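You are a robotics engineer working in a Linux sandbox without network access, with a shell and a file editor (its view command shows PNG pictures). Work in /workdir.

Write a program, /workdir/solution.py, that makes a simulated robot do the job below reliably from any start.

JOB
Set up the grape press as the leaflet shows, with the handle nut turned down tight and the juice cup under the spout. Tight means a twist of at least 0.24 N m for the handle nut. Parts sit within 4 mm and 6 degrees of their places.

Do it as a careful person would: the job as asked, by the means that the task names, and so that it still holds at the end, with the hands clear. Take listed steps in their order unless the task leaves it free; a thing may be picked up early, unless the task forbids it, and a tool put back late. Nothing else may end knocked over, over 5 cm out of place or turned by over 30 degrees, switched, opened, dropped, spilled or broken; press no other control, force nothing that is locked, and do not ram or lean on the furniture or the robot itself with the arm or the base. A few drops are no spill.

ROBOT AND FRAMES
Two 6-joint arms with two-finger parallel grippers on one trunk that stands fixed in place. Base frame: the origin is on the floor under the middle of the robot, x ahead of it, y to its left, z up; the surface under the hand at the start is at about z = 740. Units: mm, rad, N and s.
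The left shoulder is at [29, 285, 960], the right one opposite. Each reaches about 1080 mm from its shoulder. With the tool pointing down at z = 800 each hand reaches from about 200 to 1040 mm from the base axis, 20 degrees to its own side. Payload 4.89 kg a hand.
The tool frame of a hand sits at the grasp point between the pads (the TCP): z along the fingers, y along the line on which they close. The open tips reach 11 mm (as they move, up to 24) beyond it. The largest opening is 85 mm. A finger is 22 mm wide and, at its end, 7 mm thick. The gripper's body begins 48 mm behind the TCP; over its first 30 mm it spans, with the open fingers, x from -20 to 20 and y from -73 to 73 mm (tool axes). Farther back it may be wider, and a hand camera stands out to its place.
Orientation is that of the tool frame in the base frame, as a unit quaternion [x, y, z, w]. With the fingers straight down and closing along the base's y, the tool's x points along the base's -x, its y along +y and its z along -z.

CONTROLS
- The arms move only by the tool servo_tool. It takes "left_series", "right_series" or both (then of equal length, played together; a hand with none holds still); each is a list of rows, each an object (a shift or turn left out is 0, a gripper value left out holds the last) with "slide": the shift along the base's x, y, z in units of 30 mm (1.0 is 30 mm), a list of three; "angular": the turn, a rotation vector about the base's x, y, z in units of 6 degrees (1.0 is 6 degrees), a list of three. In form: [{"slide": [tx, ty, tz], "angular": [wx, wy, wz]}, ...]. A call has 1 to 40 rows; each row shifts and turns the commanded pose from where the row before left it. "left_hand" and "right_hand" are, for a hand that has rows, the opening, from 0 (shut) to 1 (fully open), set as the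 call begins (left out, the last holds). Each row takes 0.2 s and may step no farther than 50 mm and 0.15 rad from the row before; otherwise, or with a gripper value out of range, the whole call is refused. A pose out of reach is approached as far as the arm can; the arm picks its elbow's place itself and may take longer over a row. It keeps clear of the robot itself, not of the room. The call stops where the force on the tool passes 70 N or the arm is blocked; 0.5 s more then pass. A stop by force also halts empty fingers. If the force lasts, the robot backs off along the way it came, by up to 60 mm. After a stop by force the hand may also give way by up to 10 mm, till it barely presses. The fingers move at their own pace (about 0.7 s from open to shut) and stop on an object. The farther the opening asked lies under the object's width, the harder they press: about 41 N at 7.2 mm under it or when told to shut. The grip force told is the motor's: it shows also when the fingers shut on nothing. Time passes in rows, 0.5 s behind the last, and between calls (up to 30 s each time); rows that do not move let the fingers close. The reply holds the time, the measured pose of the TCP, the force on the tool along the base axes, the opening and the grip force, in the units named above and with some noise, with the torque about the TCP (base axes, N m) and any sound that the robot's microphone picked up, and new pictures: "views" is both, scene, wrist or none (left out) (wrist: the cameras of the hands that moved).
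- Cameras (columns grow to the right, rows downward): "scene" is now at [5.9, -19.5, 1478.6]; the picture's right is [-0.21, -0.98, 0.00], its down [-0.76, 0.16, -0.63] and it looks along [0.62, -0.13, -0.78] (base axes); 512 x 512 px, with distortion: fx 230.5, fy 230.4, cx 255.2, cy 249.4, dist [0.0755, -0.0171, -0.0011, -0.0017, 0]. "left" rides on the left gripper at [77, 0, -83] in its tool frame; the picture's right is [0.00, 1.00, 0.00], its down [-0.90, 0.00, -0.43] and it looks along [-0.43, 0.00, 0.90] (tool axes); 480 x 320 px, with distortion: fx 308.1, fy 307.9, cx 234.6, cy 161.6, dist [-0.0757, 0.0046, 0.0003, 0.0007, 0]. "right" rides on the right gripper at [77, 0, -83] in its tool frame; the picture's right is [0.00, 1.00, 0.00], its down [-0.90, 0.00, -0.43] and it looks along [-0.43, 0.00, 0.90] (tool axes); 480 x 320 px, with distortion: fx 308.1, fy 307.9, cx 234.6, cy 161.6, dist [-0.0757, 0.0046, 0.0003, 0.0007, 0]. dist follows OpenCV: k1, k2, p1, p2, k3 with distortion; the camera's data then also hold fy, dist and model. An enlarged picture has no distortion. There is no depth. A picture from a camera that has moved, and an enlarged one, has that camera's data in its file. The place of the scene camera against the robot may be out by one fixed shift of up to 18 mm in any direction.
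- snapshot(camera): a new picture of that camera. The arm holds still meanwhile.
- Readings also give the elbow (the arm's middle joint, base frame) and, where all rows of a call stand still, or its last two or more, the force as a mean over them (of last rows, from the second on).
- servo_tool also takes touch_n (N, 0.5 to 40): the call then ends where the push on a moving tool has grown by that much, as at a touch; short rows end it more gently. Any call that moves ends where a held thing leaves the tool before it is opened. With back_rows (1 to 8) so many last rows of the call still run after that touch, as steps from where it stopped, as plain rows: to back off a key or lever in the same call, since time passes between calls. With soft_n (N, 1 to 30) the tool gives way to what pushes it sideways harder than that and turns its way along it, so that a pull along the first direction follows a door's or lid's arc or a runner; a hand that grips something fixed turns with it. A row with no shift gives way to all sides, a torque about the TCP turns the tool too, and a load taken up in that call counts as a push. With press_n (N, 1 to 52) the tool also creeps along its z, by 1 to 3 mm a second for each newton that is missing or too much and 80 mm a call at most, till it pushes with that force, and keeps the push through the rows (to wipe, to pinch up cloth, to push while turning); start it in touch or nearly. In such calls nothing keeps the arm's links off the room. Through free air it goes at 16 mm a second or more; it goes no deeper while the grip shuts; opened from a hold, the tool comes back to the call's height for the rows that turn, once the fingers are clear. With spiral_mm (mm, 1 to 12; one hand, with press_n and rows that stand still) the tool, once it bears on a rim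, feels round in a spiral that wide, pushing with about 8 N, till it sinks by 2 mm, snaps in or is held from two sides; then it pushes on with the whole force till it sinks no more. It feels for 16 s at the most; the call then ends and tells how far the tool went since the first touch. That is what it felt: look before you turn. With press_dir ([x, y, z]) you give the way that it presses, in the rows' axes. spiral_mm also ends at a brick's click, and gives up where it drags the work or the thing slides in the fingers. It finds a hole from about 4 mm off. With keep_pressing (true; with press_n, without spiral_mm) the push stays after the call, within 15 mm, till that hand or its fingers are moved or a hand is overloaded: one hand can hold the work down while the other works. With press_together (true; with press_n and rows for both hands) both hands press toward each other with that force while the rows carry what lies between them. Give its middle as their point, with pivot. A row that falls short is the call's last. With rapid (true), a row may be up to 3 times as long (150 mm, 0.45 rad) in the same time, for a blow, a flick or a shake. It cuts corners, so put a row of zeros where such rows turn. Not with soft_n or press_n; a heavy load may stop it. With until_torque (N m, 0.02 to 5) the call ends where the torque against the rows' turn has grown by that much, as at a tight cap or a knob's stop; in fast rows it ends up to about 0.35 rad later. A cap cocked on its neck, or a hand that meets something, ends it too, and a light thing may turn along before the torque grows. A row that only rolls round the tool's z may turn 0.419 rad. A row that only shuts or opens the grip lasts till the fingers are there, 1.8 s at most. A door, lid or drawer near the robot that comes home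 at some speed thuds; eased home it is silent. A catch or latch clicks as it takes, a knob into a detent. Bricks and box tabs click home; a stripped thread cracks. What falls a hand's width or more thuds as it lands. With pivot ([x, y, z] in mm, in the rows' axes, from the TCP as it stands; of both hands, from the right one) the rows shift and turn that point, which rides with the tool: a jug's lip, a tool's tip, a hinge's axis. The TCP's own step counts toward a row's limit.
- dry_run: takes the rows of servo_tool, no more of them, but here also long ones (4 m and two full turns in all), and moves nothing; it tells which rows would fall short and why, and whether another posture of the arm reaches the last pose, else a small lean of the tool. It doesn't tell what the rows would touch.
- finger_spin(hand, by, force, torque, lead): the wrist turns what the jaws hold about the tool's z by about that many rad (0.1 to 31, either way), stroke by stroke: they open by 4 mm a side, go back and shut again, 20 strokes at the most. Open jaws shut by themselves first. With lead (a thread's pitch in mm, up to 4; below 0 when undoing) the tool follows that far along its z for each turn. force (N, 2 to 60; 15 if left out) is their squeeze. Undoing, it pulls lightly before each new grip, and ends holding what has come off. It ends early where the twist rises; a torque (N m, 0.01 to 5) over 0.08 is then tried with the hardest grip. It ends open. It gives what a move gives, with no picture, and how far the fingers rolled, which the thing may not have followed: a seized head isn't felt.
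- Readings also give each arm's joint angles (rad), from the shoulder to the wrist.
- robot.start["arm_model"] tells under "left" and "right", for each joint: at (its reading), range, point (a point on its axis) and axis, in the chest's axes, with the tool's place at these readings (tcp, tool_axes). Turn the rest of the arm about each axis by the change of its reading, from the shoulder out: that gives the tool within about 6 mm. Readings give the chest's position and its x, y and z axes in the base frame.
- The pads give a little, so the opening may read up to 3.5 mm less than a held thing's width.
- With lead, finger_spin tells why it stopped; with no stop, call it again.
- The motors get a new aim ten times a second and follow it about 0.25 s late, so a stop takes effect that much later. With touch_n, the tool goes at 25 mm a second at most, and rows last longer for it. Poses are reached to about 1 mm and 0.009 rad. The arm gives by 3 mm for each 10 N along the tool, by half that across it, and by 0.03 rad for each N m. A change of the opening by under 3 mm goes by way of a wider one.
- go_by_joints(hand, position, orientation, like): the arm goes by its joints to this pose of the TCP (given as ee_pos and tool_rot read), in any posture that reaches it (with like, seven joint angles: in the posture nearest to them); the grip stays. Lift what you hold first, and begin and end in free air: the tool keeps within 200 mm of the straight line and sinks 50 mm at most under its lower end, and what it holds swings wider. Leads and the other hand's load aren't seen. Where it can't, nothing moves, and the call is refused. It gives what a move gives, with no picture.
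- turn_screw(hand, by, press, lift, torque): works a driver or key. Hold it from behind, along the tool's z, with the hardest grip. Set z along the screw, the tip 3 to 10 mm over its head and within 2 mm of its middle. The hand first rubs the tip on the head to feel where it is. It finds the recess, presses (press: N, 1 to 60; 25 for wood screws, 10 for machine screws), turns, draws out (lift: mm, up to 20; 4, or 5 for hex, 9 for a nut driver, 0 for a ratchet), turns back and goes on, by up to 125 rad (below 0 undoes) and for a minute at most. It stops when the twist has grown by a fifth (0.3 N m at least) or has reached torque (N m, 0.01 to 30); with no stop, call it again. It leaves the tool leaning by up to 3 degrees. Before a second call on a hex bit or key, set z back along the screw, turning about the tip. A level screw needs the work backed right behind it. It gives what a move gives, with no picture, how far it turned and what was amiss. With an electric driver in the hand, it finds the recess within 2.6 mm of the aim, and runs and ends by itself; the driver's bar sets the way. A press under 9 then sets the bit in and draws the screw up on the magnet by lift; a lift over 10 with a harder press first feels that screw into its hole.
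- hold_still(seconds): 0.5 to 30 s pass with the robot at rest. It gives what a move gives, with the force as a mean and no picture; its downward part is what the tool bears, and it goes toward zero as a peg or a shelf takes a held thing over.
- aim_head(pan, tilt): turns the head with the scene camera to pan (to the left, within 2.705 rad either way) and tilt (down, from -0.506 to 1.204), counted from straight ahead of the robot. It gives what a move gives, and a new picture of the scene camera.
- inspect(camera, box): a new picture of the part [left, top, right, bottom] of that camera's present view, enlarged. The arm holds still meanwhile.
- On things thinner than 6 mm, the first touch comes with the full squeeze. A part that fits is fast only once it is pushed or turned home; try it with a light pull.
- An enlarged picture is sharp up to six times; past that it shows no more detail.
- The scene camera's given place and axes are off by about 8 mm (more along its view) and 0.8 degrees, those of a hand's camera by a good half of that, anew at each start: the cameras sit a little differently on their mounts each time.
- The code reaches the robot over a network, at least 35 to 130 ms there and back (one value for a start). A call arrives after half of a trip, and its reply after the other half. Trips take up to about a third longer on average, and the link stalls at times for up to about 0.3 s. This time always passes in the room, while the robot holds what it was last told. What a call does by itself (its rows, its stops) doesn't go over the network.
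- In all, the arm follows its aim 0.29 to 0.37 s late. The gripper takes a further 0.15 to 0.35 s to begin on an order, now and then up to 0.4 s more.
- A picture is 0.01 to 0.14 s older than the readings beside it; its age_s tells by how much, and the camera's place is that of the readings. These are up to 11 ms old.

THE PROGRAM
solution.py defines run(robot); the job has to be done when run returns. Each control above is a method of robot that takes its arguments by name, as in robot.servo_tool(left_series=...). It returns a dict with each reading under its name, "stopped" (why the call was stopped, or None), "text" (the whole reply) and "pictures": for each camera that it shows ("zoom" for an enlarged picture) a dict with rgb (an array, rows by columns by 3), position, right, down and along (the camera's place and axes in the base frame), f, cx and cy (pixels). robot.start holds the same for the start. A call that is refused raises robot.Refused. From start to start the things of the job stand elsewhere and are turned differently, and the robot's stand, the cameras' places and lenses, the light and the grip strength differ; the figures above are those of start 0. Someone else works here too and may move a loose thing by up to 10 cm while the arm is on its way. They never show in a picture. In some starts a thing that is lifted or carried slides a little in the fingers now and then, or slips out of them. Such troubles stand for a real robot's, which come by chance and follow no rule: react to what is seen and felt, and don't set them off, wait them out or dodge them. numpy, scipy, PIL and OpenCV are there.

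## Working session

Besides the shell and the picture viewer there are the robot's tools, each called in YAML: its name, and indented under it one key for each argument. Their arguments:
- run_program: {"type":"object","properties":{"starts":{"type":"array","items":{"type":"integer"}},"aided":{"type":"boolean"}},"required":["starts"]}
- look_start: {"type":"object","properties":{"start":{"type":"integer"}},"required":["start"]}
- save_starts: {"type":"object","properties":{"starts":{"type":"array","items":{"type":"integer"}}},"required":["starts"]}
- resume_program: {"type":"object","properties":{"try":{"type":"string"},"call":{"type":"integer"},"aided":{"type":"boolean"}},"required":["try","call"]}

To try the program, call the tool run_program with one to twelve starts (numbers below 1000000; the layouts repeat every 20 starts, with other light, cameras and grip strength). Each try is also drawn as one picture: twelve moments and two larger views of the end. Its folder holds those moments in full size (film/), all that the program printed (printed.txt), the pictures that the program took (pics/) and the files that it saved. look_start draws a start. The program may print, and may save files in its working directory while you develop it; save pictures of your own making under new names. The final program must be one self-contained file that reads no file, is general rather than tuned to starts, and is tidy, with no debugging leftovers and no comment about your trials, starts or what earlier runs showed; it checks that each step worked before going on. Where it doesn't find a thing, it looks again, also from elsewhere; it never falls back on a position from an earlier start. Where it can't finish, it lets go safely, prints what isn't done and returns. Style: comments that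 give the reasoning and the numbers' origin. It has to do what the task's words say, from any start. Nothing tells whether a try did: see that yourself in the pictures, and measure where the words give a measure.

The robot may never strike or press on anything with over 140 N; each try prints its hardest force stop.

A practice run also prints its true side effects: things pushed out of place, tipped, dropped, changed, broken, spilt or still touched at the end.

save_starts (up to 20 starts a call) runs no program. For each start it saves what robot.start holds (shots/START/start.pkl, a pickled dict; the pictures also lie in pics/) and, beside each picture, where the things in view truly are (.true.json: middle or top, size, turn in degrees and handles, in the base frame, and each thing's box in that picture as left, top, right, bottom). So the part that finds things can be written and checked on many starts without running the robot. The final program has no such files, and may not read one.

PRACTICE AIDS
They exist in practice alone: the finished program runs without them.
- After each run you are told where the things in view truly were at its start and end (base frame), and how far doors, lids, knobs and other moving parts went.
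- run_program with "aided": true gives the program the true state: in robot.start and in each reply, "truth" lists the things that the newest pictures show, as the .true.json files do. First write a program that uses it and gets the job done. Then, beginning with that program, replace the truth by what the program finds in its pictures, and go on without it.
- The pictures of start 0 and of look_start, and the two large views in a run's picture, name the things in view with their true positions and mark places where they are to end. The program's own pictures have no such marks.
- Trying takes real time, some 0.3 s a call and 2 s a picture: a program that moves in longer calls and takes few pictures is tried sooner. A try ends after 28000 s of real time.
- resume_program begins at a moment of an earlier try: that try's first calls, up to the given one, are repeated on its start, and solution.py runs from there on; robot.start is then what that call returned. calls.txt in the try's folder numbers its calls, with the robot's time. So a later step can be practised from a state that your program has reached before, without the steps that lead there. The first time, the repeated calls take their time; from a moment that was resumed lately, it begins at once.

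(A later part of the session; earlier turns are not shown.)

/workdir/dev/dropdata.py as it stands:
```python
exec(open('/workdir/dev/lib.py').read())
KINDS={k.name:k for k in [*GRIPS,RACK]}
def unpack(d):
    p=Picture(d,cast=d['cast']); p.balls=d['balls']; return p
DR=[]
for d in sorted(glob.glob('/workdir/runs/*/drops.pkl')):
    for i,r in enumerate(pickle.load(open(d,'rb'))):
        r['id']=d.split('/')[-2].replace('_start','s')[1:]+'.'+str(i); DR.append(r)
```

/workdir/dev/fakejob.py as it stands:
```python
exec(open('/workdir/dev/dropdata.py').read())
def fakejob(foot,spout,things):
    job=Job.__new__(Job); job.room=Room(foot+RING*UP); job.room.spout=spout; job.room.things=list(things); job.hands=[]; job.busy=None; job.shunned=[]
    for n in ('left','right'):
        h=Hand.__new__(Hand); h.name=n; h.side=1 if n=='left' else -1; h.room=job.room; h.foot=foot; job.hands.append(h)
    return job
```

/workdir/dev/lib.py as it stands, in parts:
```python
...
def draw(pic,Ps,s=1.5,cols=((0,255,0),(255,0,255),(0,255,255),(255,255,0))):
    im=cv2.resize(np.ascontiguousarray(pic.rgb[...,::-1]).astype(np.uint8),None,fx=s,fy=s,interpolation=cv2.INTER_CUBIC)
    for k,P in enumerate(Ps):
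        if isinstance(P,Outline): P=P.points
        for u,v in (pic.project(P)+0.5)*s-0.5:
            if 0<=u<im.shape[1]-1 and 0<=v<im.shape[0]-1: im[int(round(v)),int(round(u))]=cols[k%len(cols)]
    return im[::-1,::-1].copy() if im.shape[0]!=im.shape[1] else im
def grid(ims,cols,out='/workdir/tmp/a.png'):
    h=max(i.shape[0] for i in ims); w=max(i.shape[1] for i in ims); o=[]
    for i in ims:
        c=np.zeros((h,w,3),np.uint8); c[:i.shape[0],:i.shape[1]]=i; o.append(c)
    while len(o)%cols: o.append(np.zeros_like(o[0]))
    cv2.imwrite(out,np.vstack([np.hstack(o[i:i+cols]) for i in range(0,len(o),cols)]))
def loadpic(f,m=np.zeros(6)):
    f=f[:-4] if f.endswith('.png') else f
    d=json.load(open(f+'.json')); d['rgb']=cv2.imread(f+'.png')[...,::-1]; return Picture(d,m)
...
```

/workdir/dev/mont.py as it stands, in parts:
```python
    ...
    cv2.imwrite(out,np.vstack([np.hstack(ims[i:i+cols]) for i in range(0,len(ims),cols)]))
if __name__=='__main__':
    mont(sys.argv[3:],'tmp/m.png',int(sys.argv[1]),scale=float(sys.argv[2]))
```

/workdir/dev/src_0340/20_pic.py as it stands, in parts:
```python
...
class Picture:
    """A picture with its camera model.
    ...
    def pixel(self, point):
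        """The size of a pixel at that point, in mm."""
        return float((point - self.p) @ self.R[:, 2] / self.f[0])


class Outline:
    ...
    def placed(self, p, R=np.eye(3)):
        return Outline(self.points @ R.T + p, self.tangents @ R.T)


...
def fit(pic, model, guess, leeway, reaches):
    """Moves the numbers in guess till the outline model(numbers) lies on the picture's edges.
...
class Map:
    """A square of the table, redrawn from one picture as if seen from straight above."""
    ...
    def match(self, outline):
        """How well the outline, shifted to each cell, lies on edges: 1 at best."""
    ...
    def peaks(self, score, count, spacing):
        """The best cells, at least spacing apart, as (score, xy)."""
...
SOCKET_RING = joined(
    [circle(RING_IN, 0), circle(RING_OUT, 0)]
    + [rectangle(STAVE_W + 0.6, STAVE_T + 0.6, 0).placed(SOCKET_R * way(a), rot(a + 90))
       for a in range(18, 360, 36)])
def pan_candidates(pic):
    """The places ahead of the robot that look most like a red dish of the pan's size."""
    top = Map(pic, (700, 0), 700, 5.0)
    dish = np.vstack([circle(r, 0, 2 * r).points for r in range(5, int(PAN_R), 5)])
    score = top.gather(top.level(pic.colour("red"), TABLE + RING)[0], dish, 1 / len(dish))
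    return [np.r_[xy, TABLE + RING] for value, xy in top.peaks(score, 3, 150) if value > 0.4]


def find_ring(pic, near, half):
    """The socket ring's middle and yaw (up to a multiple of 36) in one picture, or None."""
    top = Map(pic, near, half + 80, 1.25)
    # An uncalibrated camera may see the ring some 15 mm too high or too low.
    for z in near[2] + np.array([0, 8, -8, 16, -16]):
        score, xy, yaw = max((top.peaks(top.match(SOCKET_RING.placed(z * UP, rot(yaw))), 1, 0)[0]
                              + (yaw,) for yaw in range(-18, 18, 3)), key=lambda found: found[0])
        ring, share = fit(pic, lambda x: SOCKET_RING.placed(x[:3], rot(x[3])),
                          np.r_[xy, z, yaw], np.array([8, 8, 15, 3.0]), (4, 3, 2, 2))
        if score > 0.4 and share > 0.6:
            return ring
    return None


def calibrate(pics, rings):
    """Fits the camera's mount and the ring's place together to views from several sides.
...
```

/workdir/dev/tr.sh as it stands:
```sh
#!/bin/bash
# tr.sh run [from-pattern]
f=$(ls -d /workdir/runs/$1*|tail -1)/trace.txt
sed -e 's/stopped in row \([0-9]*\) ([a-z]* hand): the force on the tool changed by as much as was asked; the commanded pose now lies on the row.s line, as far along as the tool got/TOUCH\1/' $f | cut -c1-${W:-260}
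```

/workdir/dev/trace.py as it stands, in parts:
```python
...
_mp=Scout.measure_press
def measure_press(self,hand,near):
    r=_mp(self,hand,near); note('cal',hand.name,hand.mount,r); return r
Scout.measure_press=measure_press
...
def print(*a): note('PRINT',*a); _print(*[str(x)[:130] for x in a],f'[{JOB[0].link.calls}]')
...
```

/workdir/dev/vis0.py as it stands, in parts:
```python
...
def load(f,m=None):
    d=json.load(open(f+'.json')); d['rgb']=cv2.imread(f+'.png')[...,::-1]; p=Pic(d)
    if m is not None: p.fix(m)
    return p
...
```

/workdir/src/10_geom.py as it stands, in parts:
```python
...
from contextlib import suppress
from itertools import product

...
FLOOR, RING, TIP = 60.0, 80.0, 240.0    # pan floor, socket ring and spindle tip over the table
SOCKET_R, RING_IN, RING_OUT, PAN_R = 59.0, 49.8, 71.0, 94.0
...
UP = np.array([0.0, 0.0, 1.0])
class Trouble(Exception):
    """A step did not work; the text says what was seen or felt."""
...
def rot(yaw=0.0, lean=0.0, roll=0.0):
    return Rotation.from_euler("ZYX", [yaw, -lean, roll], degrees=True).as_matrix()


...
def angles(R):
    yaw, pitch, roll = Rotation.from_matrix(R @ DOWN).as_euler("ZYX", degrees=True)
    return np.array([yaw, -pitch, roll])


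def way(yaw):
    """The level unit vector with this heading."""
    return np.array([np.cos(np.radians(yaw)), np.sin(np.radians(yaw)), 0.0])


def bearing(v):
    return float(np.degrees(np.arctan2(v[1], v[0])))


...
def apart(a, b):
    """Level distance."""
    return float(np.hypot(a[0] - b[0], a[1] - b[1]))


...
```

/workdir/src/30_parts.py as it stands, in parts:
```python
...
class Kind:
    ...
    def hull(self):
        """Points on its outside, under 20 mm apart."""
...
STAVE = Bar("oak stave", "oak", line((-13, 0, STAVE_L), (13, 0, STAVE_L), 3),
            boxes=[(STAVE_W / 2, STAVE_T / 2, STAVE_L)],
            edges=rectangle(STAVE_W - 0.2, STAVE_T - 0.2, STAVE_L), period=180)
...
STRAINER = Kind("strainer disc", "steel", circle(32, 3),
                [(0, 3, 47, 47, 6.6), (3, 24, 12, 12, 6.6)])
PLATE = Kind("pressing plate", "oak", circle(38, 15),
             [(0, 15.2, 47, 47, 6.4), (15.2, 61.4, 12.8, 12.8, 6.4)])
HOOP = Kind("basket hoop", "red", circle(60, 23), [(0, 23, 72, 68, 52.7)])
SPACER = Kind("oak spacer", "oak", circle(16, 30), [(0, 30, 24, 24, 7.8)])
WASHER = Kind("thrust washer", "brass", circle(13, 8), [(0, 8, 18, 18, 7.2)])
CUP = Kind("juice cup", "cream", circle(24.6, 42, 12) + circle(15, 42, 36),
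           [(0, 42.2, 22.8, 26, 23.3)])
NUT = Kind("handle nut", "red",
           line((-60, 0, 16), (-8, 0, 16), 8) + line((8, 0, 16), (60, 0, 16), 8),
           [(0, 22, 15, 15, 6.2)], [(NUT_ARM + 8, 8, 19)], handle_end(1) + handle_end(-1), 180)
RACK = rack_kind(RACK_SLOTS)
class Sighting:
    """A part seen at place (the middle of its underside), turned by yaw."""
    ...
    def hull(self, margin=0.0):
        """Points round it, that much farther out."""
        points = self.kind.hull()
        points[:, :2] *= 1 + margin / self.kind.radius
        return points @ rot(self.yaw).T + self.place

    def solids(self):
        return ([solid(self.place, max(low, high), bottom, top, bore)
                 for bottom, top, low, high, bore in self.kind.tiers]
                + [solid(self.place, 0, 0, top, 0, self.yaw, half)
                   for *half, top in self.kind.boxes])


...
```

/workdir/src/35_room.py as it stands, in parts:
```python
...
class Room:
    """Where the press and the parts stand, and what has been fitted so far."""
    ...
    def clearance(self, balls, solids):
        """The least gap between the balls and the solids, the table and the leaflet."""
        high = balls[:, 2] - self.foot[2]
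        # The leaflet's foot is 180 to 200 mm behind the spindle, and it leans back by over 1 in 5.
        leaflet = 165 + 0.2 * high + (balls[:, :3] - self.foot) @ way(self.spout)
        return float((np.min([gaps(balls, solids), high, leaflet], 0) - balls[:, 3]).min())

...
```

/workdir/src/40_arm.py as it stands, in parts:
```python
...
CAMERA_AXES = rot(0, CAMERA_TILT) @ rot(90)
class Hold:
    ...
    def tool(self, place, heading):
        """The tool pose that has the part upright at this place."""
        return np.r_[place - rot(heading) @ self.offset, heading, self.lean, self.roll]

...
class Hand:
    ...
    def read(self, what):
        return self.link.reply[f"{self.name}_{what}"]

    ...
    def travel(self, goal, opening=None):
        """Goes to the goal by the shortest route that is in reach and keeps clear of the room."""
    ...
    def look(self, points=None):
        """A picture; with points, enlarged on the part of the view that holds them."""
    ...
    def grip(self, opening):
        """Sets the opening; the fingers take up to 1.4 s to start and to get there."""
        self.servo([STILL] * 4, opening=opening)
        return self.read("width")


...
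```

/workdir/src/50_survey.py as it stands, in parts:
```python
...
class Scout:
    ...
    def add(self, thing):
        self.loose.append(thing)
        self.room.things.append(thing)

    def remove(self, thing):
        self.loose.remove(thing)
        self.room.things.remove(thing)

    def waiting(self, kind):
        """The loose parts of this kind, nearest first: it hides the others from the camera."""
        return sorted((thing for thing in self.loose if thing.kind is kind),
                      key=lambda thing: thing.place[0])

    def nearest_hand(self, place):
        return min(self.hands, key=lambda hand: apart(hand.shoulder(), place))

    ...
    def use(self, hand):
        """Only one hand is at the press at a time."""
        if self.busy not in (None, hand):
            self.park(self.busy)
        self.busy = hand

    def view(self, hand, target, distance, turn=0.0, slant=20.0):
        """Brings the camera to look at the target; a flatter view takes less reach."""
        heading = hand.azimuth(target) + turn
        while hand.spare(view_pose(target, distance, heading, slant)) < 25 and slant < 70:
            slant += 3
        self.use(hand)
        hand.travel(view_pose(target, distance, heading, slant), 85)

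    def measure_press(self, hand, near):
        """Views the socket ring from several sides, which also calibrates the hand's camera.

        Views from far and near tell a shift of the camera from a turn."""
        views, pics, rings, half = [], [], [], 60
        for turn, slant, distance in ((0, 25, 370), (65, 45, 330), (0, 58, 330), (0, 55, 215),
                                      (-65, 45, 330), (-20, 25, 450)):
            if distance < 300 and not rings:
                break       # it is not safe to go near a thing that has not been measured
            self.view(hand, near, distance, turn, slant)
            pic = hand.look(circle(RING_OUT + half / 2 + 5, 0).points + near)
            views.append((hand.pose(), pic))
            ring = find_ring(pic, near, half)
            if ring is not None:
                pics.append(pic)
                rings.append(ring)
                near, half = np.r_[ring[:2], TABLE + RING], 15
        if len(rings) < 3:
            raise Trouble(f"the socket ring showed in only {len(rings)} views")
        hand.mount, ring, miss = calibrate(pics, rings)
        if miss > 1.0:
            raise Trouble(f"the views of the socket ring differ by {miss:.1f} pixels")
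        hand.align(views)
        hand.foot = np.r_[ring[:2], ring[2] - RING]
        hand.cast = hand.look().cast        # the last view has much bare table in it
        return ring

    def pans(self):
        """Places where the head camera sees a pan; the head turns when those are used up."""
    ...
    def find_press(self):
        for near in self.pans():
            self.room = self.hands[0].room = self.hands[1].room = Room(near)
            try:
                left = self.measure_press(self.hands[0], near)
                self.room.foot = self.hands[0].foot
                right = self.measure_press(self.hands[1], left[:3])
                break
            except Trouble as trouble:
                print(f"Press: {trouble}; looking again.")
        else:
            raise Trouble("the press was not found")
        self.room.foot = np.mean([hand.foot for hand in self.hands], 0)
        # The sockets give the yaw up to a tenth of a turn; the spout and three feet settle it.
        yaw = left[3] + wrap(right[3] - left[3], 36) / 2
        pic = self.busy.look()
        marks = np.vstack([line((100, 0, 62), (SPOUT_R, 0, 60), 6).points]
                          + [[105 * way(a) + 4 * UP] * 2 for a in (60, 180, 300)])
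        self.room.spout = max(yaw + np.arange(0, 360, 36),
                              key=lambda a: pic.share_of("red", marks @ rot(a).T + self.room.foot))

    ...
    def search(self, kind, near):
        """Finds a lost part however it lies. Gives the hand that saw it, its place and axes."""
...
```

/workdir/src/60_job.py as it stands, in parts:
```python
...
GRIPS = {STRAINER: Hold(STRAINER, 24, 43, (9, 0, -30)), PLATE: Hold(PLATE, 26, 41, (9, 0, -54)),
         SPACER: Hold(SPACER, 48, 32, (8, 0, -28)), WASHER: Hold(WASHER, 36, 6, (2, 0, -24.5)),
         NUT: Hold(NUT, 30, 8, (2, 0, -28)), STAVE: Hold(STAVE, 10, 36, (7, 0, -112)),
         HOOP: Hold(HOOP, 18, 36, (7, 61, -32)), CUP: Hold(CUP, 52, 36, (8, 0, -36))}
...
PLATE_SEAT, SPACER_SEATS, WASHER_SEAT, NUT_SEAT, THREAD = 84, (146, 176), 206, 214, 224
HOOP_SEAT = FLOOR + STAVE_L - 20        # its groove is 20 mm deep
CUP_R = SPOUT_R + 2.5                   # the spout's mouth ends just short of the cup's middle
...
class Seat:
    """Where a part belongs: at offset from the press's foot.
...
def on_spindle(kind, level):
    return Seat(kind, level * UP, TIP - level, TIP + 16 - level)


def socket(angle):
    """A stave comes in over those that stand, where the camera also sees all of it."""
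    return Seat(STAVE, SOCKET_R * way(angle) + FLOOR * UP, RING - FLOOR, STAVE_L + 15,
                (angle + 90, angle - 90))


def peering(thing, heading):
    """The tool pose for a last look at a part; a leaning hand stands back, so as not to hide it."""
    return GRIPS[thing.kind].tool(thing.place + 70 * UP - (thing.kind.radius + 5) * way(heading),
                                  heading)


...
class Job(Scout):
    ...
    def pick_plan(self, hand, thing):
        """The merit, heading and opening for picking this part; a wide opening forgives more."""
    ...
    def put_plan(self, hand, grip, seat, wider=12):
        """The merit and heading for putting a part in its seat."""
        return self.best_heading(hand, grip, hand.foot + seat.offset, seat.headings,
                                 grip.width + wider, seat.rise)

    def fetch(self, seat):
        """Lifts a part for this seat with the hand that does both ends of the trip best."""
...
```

```bash
cd /workdir; W=190 dev/tr.sh 039_start308 | grep -v "lyin+" | grep "cal \|strainer\|TOUCH\|STOP" | head -34; python dev/show.py '039_start308' '(grasp|hold|setdown) (l )?strainer' 6 3 0.9
```

```text
[16 t25] cal left [ -0.5   2.7 -12.3   0.6   0.7   0.2] [832.  -38.9 828.7   0.2]
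[30 t48] cal right [-0.2 -0.  -5.5 -0.3 -0.2  0. ] [830.6 -40.5 820.   -0.1]
[33 t50] find 1.50 strainer disc 0.47@891,-255 0.32@721,-180 0.28@663,-94
[34 t50] find 0.59 strainer disc 0.26@889,-257
[37 t64] find 1.50 strainer disc 0.40@883,-252 0.37@1023,69 0.24@941,-148
[40 t76] find 1.50 strainer disc 0.82@654,215 0.30@722,-181 0.28@608,308
[46 t99] grasp strainer disc shift [-0.22  0.2   0.  ] yaw 0 q 0.23 truth None
[46 t99] PRINT strainer disc: it is not where it was seen
[49 t104] find 1.50 strainer disc 0.86@655,216 0.30@767,344 0.27@608,313
[55 t114] lying strainer disc q 0.83 mid [655.3 213.  758.7] tilt 0.19 truth None None
[57 t128] grasp strainer disc shift [-0.77  0.37  0.  ] yaw 0 q 0.30 truth None
[64 t143] hold l strainer disc shift [-1.6  1.4 -1.5] turn [-0.49  0.31  0.  ] q 0.84 ADOPT truth None
[71 t152] TOUCH {'touch_n': 10} [ -0.2   0.  238.3] [ 0.9 -0.6  0.5] 24.10
[74 t156] TOUCH {'touch_n': 10} [  0.6   0.9 237.5] [-0.3  0.  -0.9] 24.10
[78 t162] TOUCH {'touch_n': 12} [  1.8  -1.4 225.3] [ 0.7  0.2 -0.4] 23.20
[79 t164] TOUCH {'touch_n': 12} [  1.8  -1.3 225.4] [ 0.9 -0.1  0.8] 23.20
[80 t165] TOUCH {'touch_n': 12} [  1.9  -1.3 225.3] [ 0.8 -1.6  0.2] 23.20
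[80 t165] lowered strainer disc 165.32 calls 16 [ 0.8 -1.6  0.2] 21.60
[80 t165] PRINT strainer disc: it stops 165 mm over its seat
[84 t170] hold l strainer disc shift [-0.4 -2.2 -1.7] turn [-0.27  0.56  0.46] q 0.32  truth None
[86 t178] TOUCH {'touch_n': 8} [-181.9  254.4   -4.8] [-0.2  0.6  0.4] 23.20
[87 t178] setdown strainer disc pose [642.1 215.  775.6 -10.1  43.4   0.9] part [-0.2 -0.6 -4.8] tilt 0.31
[89 t181] PRINT strainer disc: it sits askew in the fingers
[92 t186] find 1.50 strainer disc 0.87@653,216 0.32@607,313 0.30@766,344
[98 t196] lying strainer disc q 0.83 mid [654.3 212.7 758.7] tilt 0.18 truth None None
[100 t213] grasp strainer disc shift [-0.75  0.23  0.  ] yaw 0 q 0.26 truth None
[100 t213] PRINT strainer disc: it is not where it was seen
[103 t218] find 1.50 strainer disc 0.88@653,216 0.31@766,344 0.28@608,313
[109 t228] lying strainer disc q 0.85 mid [654.1 213.2 758.7] tilt 0.03 truth None None
[111 t241] grasp strainer disc shift [-0.67  0.09  0.  ] yaw 0 q 0.28 truth None
[111 t241] PRINT strainer disc: it is not where it was seen
[114 t246] find 1.50 strainer disc 0.88@653,216 0.32@766,345 0.28@608,313
[120 t256] lying strainer disc q 0.85 mid [654.5 213.  758.7] tilt 0.06 truth None None
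[122 t273] grasp strainer disc shift [-0.77  0.28  0.  ] yaw 0 q 0.27 truth None
12
```

View /workdir/tmp/a.png

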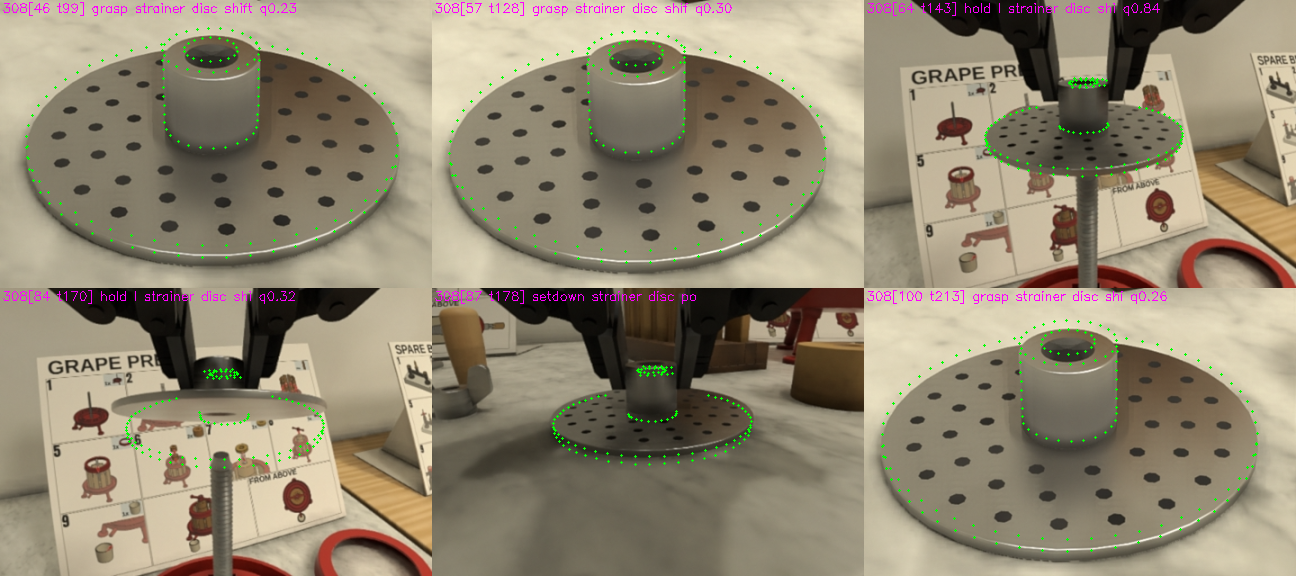

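```bash
cd /workdir && ls runs/039_start308/pics | grep png | head -18 | tr '\n' ' '; cat > tmp/t3.py <<'EOF'
exec(open('dev/lib.py').read())
fs=sorted(glob.glob('runs/039_start308/pics/*zoom*.png'))[:6]
near=np.array([830,-40,820.]); pics=[loadpic(f) for f in fs]; rings=[]; half=60; ims=[]
sc=[f for f in sorted(glob.glob('runs/039_start308/pics/*scene*.png'))][1]; near=pan_candidates(loadpic(sc))[0]; print(near)
ok=[]
for p in pics:
    r=find_ring(p,near,half); print(r)
    if r is not None: near,half=np.r_[r[:2],820],15; rings.append(r); ok.append(p)
    ims.append(draw(p,[SOCKET_RING.placed(r[:3],rot(r[3]))] if r is not None else [],0.9))
grid(ims,3); print(calibrate(ok,rings))
EOF
python tmp/t3.py
```

```text
000_left.png 000_right.png 000_scene.png 004_scene.png 006_zoom.png 009_zoom.png 011_zoom.png 014_zoom.png 016_zoom.png 019_zoom.png 020_left.png 024_zoom.png 026_zoom.png 029_zoom.png 031_zoom.png 034_zoom.png 036_zoom.png 037_right.png [840. -45. 820.]
[836.65 -45.41 818.86   0.27]
None
None
None
[828.51 -47.31 821.39   0.19]
[833.88 -48.37 820.3    0.29]
(array([ -0.54,   2.67, -12.32,   0.65,   0.74,   0.24]), array([831.97, -38.91, 828.67,   0.21]), 0.3070748752327888)
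```

View /workdir/tmp/a.png

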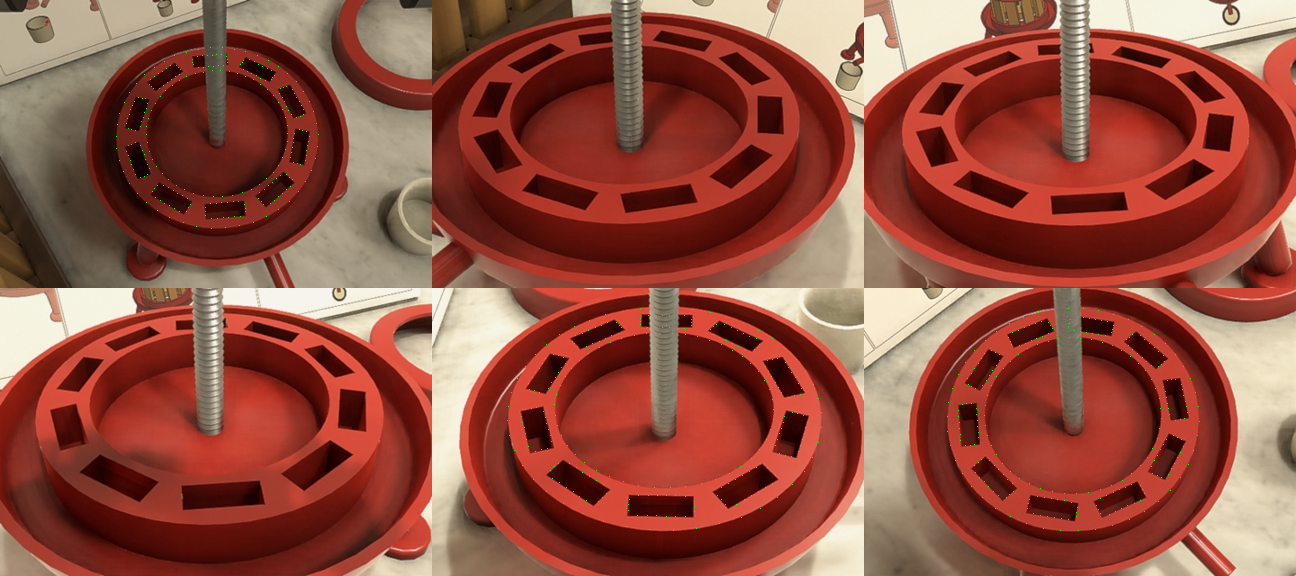

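```bash
cd /workdir && cat > tmp/t3.py <<'EOF'
exec(open('dev/lib.py').read())
fs=sorted(glob.glob('runs/039_start308/pics/*zoom*.png'))[:6]
near=np.array([836.65,-45.4,820.]); half=15
for f in fs[1:4]:
    pic=loadpic(f); top = Map(pic, near, half + 80, 1.25)
    for z in near[2] + np.array([0, 8, -8, 16, -16,24,-24]):
        score, xy, yaw = max((top.peaks(top.match(SOCKET_RING.placed(z * UP, rot(yaw))), 1, 0)[0]
                              + (yaw,) for yaw in range(-18, 18, 3)), key=lambda found: found[0])
        ring, share = fit(pic, lambda x: SOCKET_RING.placed(x[:3], rot(x[3])),
                          np.r_[xy, z, yaw], np.array([8, 8, 15, 3.0]), (4, 3, 2, 2))
        print(f[-12:-9],z,round(score,2),xy,yaw,ring,round(share,2),round(pic.pixel(near),2))
EOF
python tmp/t3.py
```

```text
009 820.0 0.84 [839.15 -34.15] 0 [835.96 -36.64 822.6    0.3 ] 0.57 0.38
009 828.0 0.78 [830.4  -41.65] 0 [835.86 -36.74 822.72   0.32] 0.55 0.38
009 812.0 0.48 [844.15 -26.65] 0 [837.52 -34.5  820.01   0.23] 0.49 0.38
009 836.0 0.47 [824.15 -47.9 ] 0 [825.51 -47.43 835.58   0.14] 0.3 0.38
009 804.0 0.38 [847.9 -17.9] 3 [848.18 -17.64 803.31   4.23] 0.23 0.38
009 844.0 0.41 [816.65 -65.4 ] 3 [818.29 -63.48 842.39   3.28] 0.24 0.38
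009 796.0 0.32 [854.15 -12.9 ] 3 [854.55 -13.5  796.27   2.93] 0.21 0.38
011 820.0 0.78 [839.15 -46.65] 0 [835.4  -44.54 823.     0.31] 0.54 0.38
011 828.0 0.8 [827.9  -41.65] 0 [833.76 -44.29 824.05   0.28] 0.56 0.38
011 812.0 0.42 [849.15 -49.15] 0 [842.03 -46.56 817.06  -0.01] 0.36 0.38
011 836.0 0.45 [816.65 -36.65] 0 [812.73 -35.4  838.61   0.31] 0.3 0.38
011 804.0 0.33 [860.4 -47.9] 0 [858.04 -47.1  805.74   1.4 ] 0.25 0.38
011 844.0 0.39 [804.15 -22.9 ] 6 [803.02 -22.47 844.77   6.33] 0.24 0.38
011 796.0 0.29 [865.4 -55.4] 0 [866.65 -56.57 794.87  -0.24] 0.23 0.38
014 820.0 0.82 [837.9  -44.15] 0 [835.97 -43.18 821.4    0.19] 0.57 0.38
014 828.0 0.58 [829.15 -37.9 ] 0 [831.22 -38.48 826.68   0.06] 0.38 0.38
014 812.0 0.38 [854.15 -49.15] 0 [854.27 -48.47 812.18  -0.77] 0.27 0.38
014 836.0 0.41 [817.9 -27.9] 0 [816.8  -27.12 836.61  -0.31] 0.24 0.38
014 804.0 0.33 [859.15 -42.9 ] 0 [857.63 -42.75 805.52   0.25] 0.21 0.38
014 844.0 0.31 [814.15 -21.65] 3 [813.82 -21.59 844.02   3.92] 0.21 0.38
014 796.0 0.27 [857.9  -49.15] 0 [858.93 -50.24 796.22  -0.09] 0.21 0.38
```

```bash
cd /workdir && nproc && cat > tmp/t4.py <<'EOF'
exec(open('dev/lib.py').read())
import re
from multiprocessing import Pool
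def one(d):
    tr=open(d+'/trace.txt').read(); m=re.search(r'cal right \[[^\]]*\] \[([^\]]*)\]',tr); true=np.array(m[1].split(),float)[:3]; true=np.r_[np.round(true[:2],-1),820]
    fs=sorted(glob.glob(d+'/pics/*zoom*.png'))[:12]; out=[]
    for h in (0,1):
        pics=[loadpic(f) for f in fs[6*h:6*h+6]]; near,half=true+(8,-5,0),60; rings=[]; ok=[]
        for p in pics:
            r=find_ring(p,near,half)
            if r is not None: near,half=np.r_[r[:2],820],15; rings.append(r); ok.append(p)
        mount,ring,miss=calibrate(ok,rings); out.append((len(ok),*(ring[:3]-true),miss,mount[2]))
    return d,out
ds=sorted(d for d in glob.glob('runs/02[1-5]_*')+glob.glob('runs/03[349]_*') if os.path.exists(d+'/trace.txt'))
cv2.setNumThreads(1)
with Pool(int(sys.argv[1])) as p: R=p.map(one,ds)
A=np.array([o for d,o in R]).reshape(-1,6); print(len(A),'views',np.bincount(A[:,0].astype(int)),'mean',A[:,1:].mean(0),'sd',A[:,1:].std(0),'maxmiss',A[:,4].max())
for d,o in R:
    for x in o:
        if x[0]<5 or np.abs(x[1:4]).max()>1.5: print(d,np.array(x))
EOF
export OMP_NUM_THREADS=1 OPENBLAS_NUM_THREADS=1; time python tmp/t4.py $(nproc)
```

```text
2
78 views [ 0  0  0  1  0  2 75] mean [ 0.08 -0.03  0.65  0.26  0.53] sd [0.54 0.48 1.02 0.1  6.03] maxmiss 0.5253840925859862
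runs/034_start210 [ 5.    0.6  -0.21  1.7   0.34  5.06]
runs/039_start308 [  3.     2.     1.13   8.96   0.31 -12.56]
real	1m17.905s
user	1m12.688s
sys	0m0.966s
```

```bash
cd /workdir && python - <<'EOF'
def sub(f,a,b):
    s=open(f).read(); assert s.count(a)==1,(f,a,s.count(a)); open(f,'w').write(s.replace(a,b))
Q='src/20_pic.py'; S='src/50_survey.py'
sub(Q,'''    top = Map(pic, near, half + 80, 1.25)
    # An uncalibrated''','''    top, fits = Map(pic, near, half + 80, 1.25), []
    # An uncalibrated''')
sub(Q,'''        if score > 0.4 and share > 0.6:
            return ring
    return None
''','''        fits.append((score * share, ring))
    quality, ring = max(fits, key=lambda found: found[0])
    # Off the ring, under half the outline lies along edges, and under 0.4 of it on them.
    return ring if quality > 0.25 else None
''')
sub(S,'''    def measure_press(self, hand, near):
        """Views the socket ring from several sides, which also calibrates the hand's camera.

        Views from far and near tell a shift of the camera from a turn."""''','''    def measure_press(self, hand, near, swing):
        """Views the socket ring from several sides, which also calibrates the hand's camera.

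        Views from far and near tell a shift of the camera from a turn; swing turns them all."""''')
sub(S,'self.view(hand, near, distance, turn, slant)\n            pic = hand.look(circle','self.view(hand, near, distance, turn + swing, slant)\n            pic = hand.look(circle')
sub(S,'''        if len(rings) < 3:
''','''        if len(rings) < 5:      # with fewer, the ring's height is not told from the camera's tilt
''')
sub(S,'''        for near in self.pans():
''','''        for near, swing in zip(self.pans(), cycle((0, 15, -15, 8, -8))):
''')
sub(S,'''                left = self.measure_press(self.hands[0], near)
                self.room.foot = self.hands[0].foot
                right = self.measure_press(self.hands[1], left[:3])
                break
''','''                left = self.measure_press(self.hands[0], near, swing)
                self.room.foot = self.hands[0].foot
                right = self.measure_press(self.hands[1], left[:3], swing)
                differ = np.linalg.norm(left[:3] - right[:3])
                if differ > 3:      # each is good to about 1 mm
                    raise Trouble(f"the two hands see it {differ:.0f} mm apart")
                break
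''')
sub('src/10_geom.py','from itertools import product','from itertools import cycle, product')
sub('dev/trace.py','''def measure_press(self,hand,near):
    r=_mp(self,hand,near)''','''def measure_press(self,hand,near,s):
    r=_mp(self,hand,near,s)''')
EOF
export OMP_NUM_THREADS=1 OPENBLAS_NUM_THREADS=1; time python tmp/t4.py 2; W=200 dev/tr.sh 039_start317 | sed -n '/\[9[0-9] /,/\[13[0-9] /p' | grep -v "lyin+\|find 1.5\|TOUCH" | head -16
```

```text
78 views [ 0  0  0  0  0  0 78] mean [ 0.05 -0.04  0.52  0.26  0.63] sd [0.49 0.46 0.36 0.1  5.88] maxmiss 0.5223173677090689
[94 t202] hold r oak stave shift [ 0.   0.  -3.2] turn [ 0.   -0.44  0.  ] q 1.00 ADOPT truth None
[102 t217] lowered oak stave 0.19 calls 8 [ 0.2 -0.1 10.3] 21.20
[106 t226] grasp oak stave shift [0.02 0.03 0.  ] yaw 0.27 q 0.68 truth None
[115 t239] PRINT oak stave: the right arm has no clear way to [ 809.  -42. 1038.]
[117 t243] PRINT oak stave: the right arm has no clear way to [ 809.  -42. 1038.]
[119 t247] PRINT oak stave: the right arm has no clear way to [ 809.  -42. 1038.]
[130 t264] lowered oak stave 0.04 calls 8 [0.4 0.8 7.6] 20.40
real	2m16.578s
user	4m5.295s
sys	0m1.286s
```

```bash
cd /workdir && W=160 dev/tr.sh 039_start317 | grep "hold . oak stave\|setdown\|cpu\|left the" | cut -c1-110; cat > tmp/t5.py <<'EOF'
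exec(open('dev/fakejob.py').read())
for t,k in pickle.load(open('runs/039_start317/log.pkl','rb')):
    if 'grasp oak stave' in t or 'hold' in t and 'stave' in t:
        p=Picture(k['pic']); R=p.R@CAMERA_AXES.T; print(t[:24],k['place'].round(),angles(R).round())
EOF
python tmp/t5.py | head -9
```

```text
[94 t202] hold r oak stave shift [ 0.   0.  -3.2] turn [ 0.   -0.44  0.  ] q 1.00 ADOPT truth None
[131 t264] setdown oak stave pose [711.3 292.1 858.8 -11.8  36.1  -0.1] part [0.06 0.84 0.04] tilt 0.37
[143 t286] hold r oak stave shift [-1.3  0.   0.4] turn [ 0.   1.1 -0. ] q 1.00  truth None
[158 t322] hold l oak stave shift [-1.9 -0.   0.2] turn [0.   0.96 0.  ] q 1.00  truth None
[176 t357] hold l oak stave shift [-0.05 -0.   -0.11] turn [-0.   -0.55  0.  ] q 1.00  truth None
[190 t387] hold l oak stave shift [-1.3  0.  -0.8] turn [-0.    0.85  0.  ] q 1.00  truth None
[206 t420] hold l oak stave shift [-0.2  0.  -5.1] turn [0.   0.08 0.  ] q 1.00 ADOPT truth None
[220 t451] hold l oak stave shift [-2.8 -0.   0.1] turn [ 0.   1.9 -0. ] q 1.00 ADOPT truth None
[234 t480] STOP stopped in row 1 (left hand): the held thing left the tool; the commanded pose is now the meas
[248 t503] hold l oak stave shift [-0.21 -0.    0.14] turn [ 0.    0.13 -0.  ] q 1.00  truth None
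[265 t536] hold l oak stave shift [-0.37  0.    0.36] turn [-0.    0.15  0.  ] q 1.00  truth None
[283 t569] hold l oak stave shift [-0.44 -0.   -0.23] turn [-0.    0.47  0.  ] q 1.00  truth None
[500 t1081] cpu 63.79 foot [779.6  10.1 740.5] spout 180.01
[86 t187] grasp oak stav [707. 239. 747.] [-13.  36.   1.]
[94 t202] hold r oak sta [837.  -9. 923.] [73. 36. -0.]
[106 t226] grasp oak sta [719. 290. 747.] [-13.  36.   1.]
[135 t269] grasp oak sta [719. 290. 747.] [-12.  36.   0.]
[143 t286] hold r oak st [813. -39. 926.] [36. 36.  0.]
[151 t307] grasp oak sta [747. 231. 746.] [-13.  36.   0.]
[158 t322] hold l oak st [725.  30. 925.] [-108.   36.    1.]
[165 t339] grasp oak sta [759. 281. 746.] [-13.  36.   0.]
[176 t357] hold l oak st [745.  58. 926.] [36. 36.  0.]
```

```bash
cd /workdir && cat > dev/layouts.py <<'EOF'
exec(open('/workdir/dev/lib.py').read())
import re
KINDS={k.name:k for k in GRIPS}; out={}
for d in sorted(glob.glob('/workdir/runs/0[23]*_start*')):
    s=int(d.split('start')[1])%20
    if not os.path.exists(d+'/log.pkl') or 'set up' not in open(d+'/printed.txt').read() or 'FAILED' in open(d+'/printed.txt').read(): continue
    log=pickle.load(open(d+'/log.pkl','rb')); m=re.search(r'foot \[([^\]]*)\]',log[-1][0])
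    if not m: continue
    foot=np.r_[np.round(np.array(m[1].split(),float)[:2],-1),740]; th=[]; need={k:1 for k in KINDS}; need['oak spacer']=2; need['oak stave']=10
    n=sum('PRINT' in t for t,k in log)
    for t,k in log:
        if '] grasp' in t and need[k['kind']] and k['q']>0.3 and all(apart(k['place'],p)>25 for _,p,_ in th):
            need[k['kind']]-=1; th.append((k['kind'],np.r_[k['place'][:2],746 if 'stave' in k['kind'] else 740],bearing(k['R'][:,0])))
    if not any(need.values()) and (s not in out or n<=out[s][2]): out[s]=(foot,th,n,d)
pickle.dump(out,open('/workdir/dev/layouts.pkl','wb')); print({s:v[2] for s,v in sorted(out.items())})
EOF
python dev/layouts.py; cat > dev/plansim.py <<'EOF'
exec(open('/workdir/dev/lib.py').read())
from multiprocessing import Pool
KINDS={k.name:k for k in GRIPS}; L=pickle.load(open('/workdir/dev/layouts.pkl','rb'))
class FH(Hand):
    def __init__(s,name): s.name=name; s.side=1 if name=='left' else -1; s.hold=None; s.p=np.array([420,s.side*520,1100,0,0,0.]); s.w=85
    def pose(s): return s.p.copy()
    def read(s,w): return s.w
    def move(s,*poses,opening=None,**k):
        s.p=poses[-1].copy(); s.w=opening or s.w
    def shift(s,by,**k): s.p[:3]+=by
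def sim(a):
    s,seed,movekind=a; rng=np.random.default_rng(seed); foot,th=L[s][:2]
    job=Job.__new__(Job); job.room=Room(foot+RING*UP+np.r_[rng.normal(0,.5,3)]); job.busy=None; job.loose=[]; job.shunned=[]; job.missing={}; job.hands=[FH('left'),FH('right')]
    for h in job.hands: h.room=job.room; h.foot=job.room.foot+rng.normal(0,.4,3)
    for k,p,y in th: job.add(Sighting(KINDS[k],p+np.r_[rng.normal(0,.5,2),0],y))
    st=job.waiting(STAVE); job.add(Sighting(RACK,np.r_[np.mean([t.place for t in st],0)[:2],740],st[0].yaw)); sh=job.nearest_hand(job.loose[-1].place); msgs=[]; used=''
    def grasp(hand,thing):
        _,heading,opening=job.pick_plan(hand,thing); grip=GRIPS[thing.kind]; job.origin=thing; job.use(hand)
        hand.travel(peering(thing,heading),opening); hand.p=grip.tool(thing.place,heading); job.remove(thing); hand.hold=grip
    job.grasp=grasp
    sockets = sorted((socket(180 + a) for a in range(18, 360, 36)), key=lambda seat: job.put_plan(sh, GRIPS[STAVE], seat)[0])
    seats=[on_spindle(STRAINER, FLOOR), on_spindle(PLATE, PLATE_SEAT), *sockets, Seat(HOOP, HOOP_SEAT * UP, 20, TIP + 16 - HOOP_SEAT),*[on_spindle(SPACER, l) for l in SPACER_SEATS],on_spindle(WASHER, WASHER_SEAT),on_spindle(NUT, THREAD),Seat(CUP, CUP_R * way(180), 0, 60, [360])]
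    for seat in seats:
        def put_it(move):
            if move:
                t=job.waiting(seat.kind)[0]; p0,y0=t.place,t.yaw
                for _ in range(200):
                    t.place=p0+rng.uniform(40,100)*way(rng.uniform(0,360)); t.yaw=y0+rng.uniform(-30,30); H=t.hull()
                    if job.room.clearance(np.c_[H+5*UP,np.zeros(len(H))],job.room.solids([t]))>4.9 and apart(t.place,foot)>PAN_R+t.kind.radius*0.7: break
                else: t.place,t.yaw=p0,y0
            job.fetch(seat); hand=job.busy; _,heading=job.put_plan(hand,hand.hold,seat); place=hand.foot+seat.offset
            hand.travel(hand.hold.tool(place+(45*way(180)+14*UP if seat.kind is CUP else seat.rise*UP),heading))
            hand.p=hand.hold.tool(place,heading); hand.w=hand.hold.width+12; hand.hold=None; hand.p[2]+=32
        if movekind and seat.kind is not STAVE:
            for _ in range(movekind):
                keep=(list(job.loose),list(job.room.things),[(t,t.place,t.yaw) for t in job.loose],[(h.p.copy(),h.w) for h in job.hands],job.busy)
                try: put_it(True)
                except Trouble as e: msgs.append(f'moved {seat.kind.name} {[t.place[:2].round() for t,p,y in keep[2] if t.place is not p]}: {e}')
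                job.loose[:],job.room.things[:]=keep[:2]; job.busy=keep[4]
                for t,p,y in keep[2]: t.place,t.yaw=p,y
                for h,(p,w) in zip(job.hands,keep[3]): h.p,h.w,h.hold=p,w,None
        try: put_it(False)
        except Trouble as e: msgs.append(f'{seat.kind.name} {job.origin.place[:2].round()}: {e}'); break
        used+=job.busy.name[0]; job.room.things.append(Sighting(seat.kind,job.room.foot+seat.offset,job.busy.p[3]))
    return s,used,msgs
if __name__=='__main__':
    cv2.setNumThreads(1)
    with Pool(2) as p:
        for s,used,msgs in p.imap(sim,[(s,seed+s*10,int(sys.argv[2])) for s in sorted(L) for seed in range(int(sys.argv[1]))]):
            if msgs or len(sys.argv)>3: print(s,used,*msgs,sep=' | ')
EOF
export OMP_NUM_THREADS=1 OPENBLAS_NUM_THREADS=1; time timeout 550 python dev/plansim.py 1 0 v
```

```text
{0: 3, 1: 2, 2: 4, 3: 2, 4: 3, 5: 2, 6: 7, 7: 2, 8: 3, 10: 2, 11: 2, 12: 3, 13: 2, 14: 3, 15: 2, 16: 2, 17: 7, 18: 2, 19: 2}
0 | llrrrrllllllrrrrrr
1 | rrrrrlrrrrllrrrrrr
2 | llrrrlrrllllrrlrrr
3 | lllrrrrrrrrrrrrrrr
4 | rrrrrrrrrrrlrrrrrr
5 | rrrrlrrlllllrrrrrr
6 | llrrrlllllllllllll
7 | rrrrrlrrrrllrrrrrr
8 | llrrlrrrllllrrrrrr
10 | llrrrlrrrrrrrrlrrr
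11 | rrrrrrrrrrrrrrrrrr
12 | rrrlllllllllrrrrrr
13 | llrrrlllllllrrllll
14 | llllrrrrrrrrrrrrrr
15 | rrrrrrrrrrrlrrrrrr
16 | rrrrrrrrrrrrrrrrrr
17 | llr | oak stave [718. 290.]: the right arm has no clear way to [ 809.  -41. 1037.]
18 | llrrrrrrrrrrrrrrrr
19 | llrrlrrrllllrrrrrr
real	1m6.607s
user	1m56.261s
sys	0m0.212s
```

```bash
cd /workdir && ls && cat build.sh && wc -l src/*.py && grep -n "best_heading\|def pick_plan" src/*.py
```

```text
build.sh
dev
pics
runs
shots
solution.py
src
start0
tmp
trace.txt
#!/bin/bash
# build.sh [extra files]
cd /workdir && python - "$@" <<'PY'
import sys,glob
parts=[open(f).read().strip('\n') for f in sorted(glob.glob('src/*.py'))+sys.argv[1:]]
open('solution.py','w').write('\n\n\n'.join(parts)+'\n')
PY
   81 src/10_geom.py
  267 src/20_pic.py
  254 src/30_parts.py
   90 src/32_lying.py
   79 src/35_room.py
  281 src/40_arm.py
  224 src/50_survey.py
  533 src/60_job.py
   13 src/70_run.py
 1822 total
src/60_job.py:94:    def best_heading(self, hand, grip, place, headings, opening, rise, without=()):
src/60_job.py:113:    def pick_plan(self, hand, thing):
src/60_job.py:121:            merit, heading = self.best_heading(hand, grip, thing.place, headings, opening, 75,
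src/60_job.py:129:        return self.best_heading(hand, grip, hand.foot + seat.offset, seat.headings,
```

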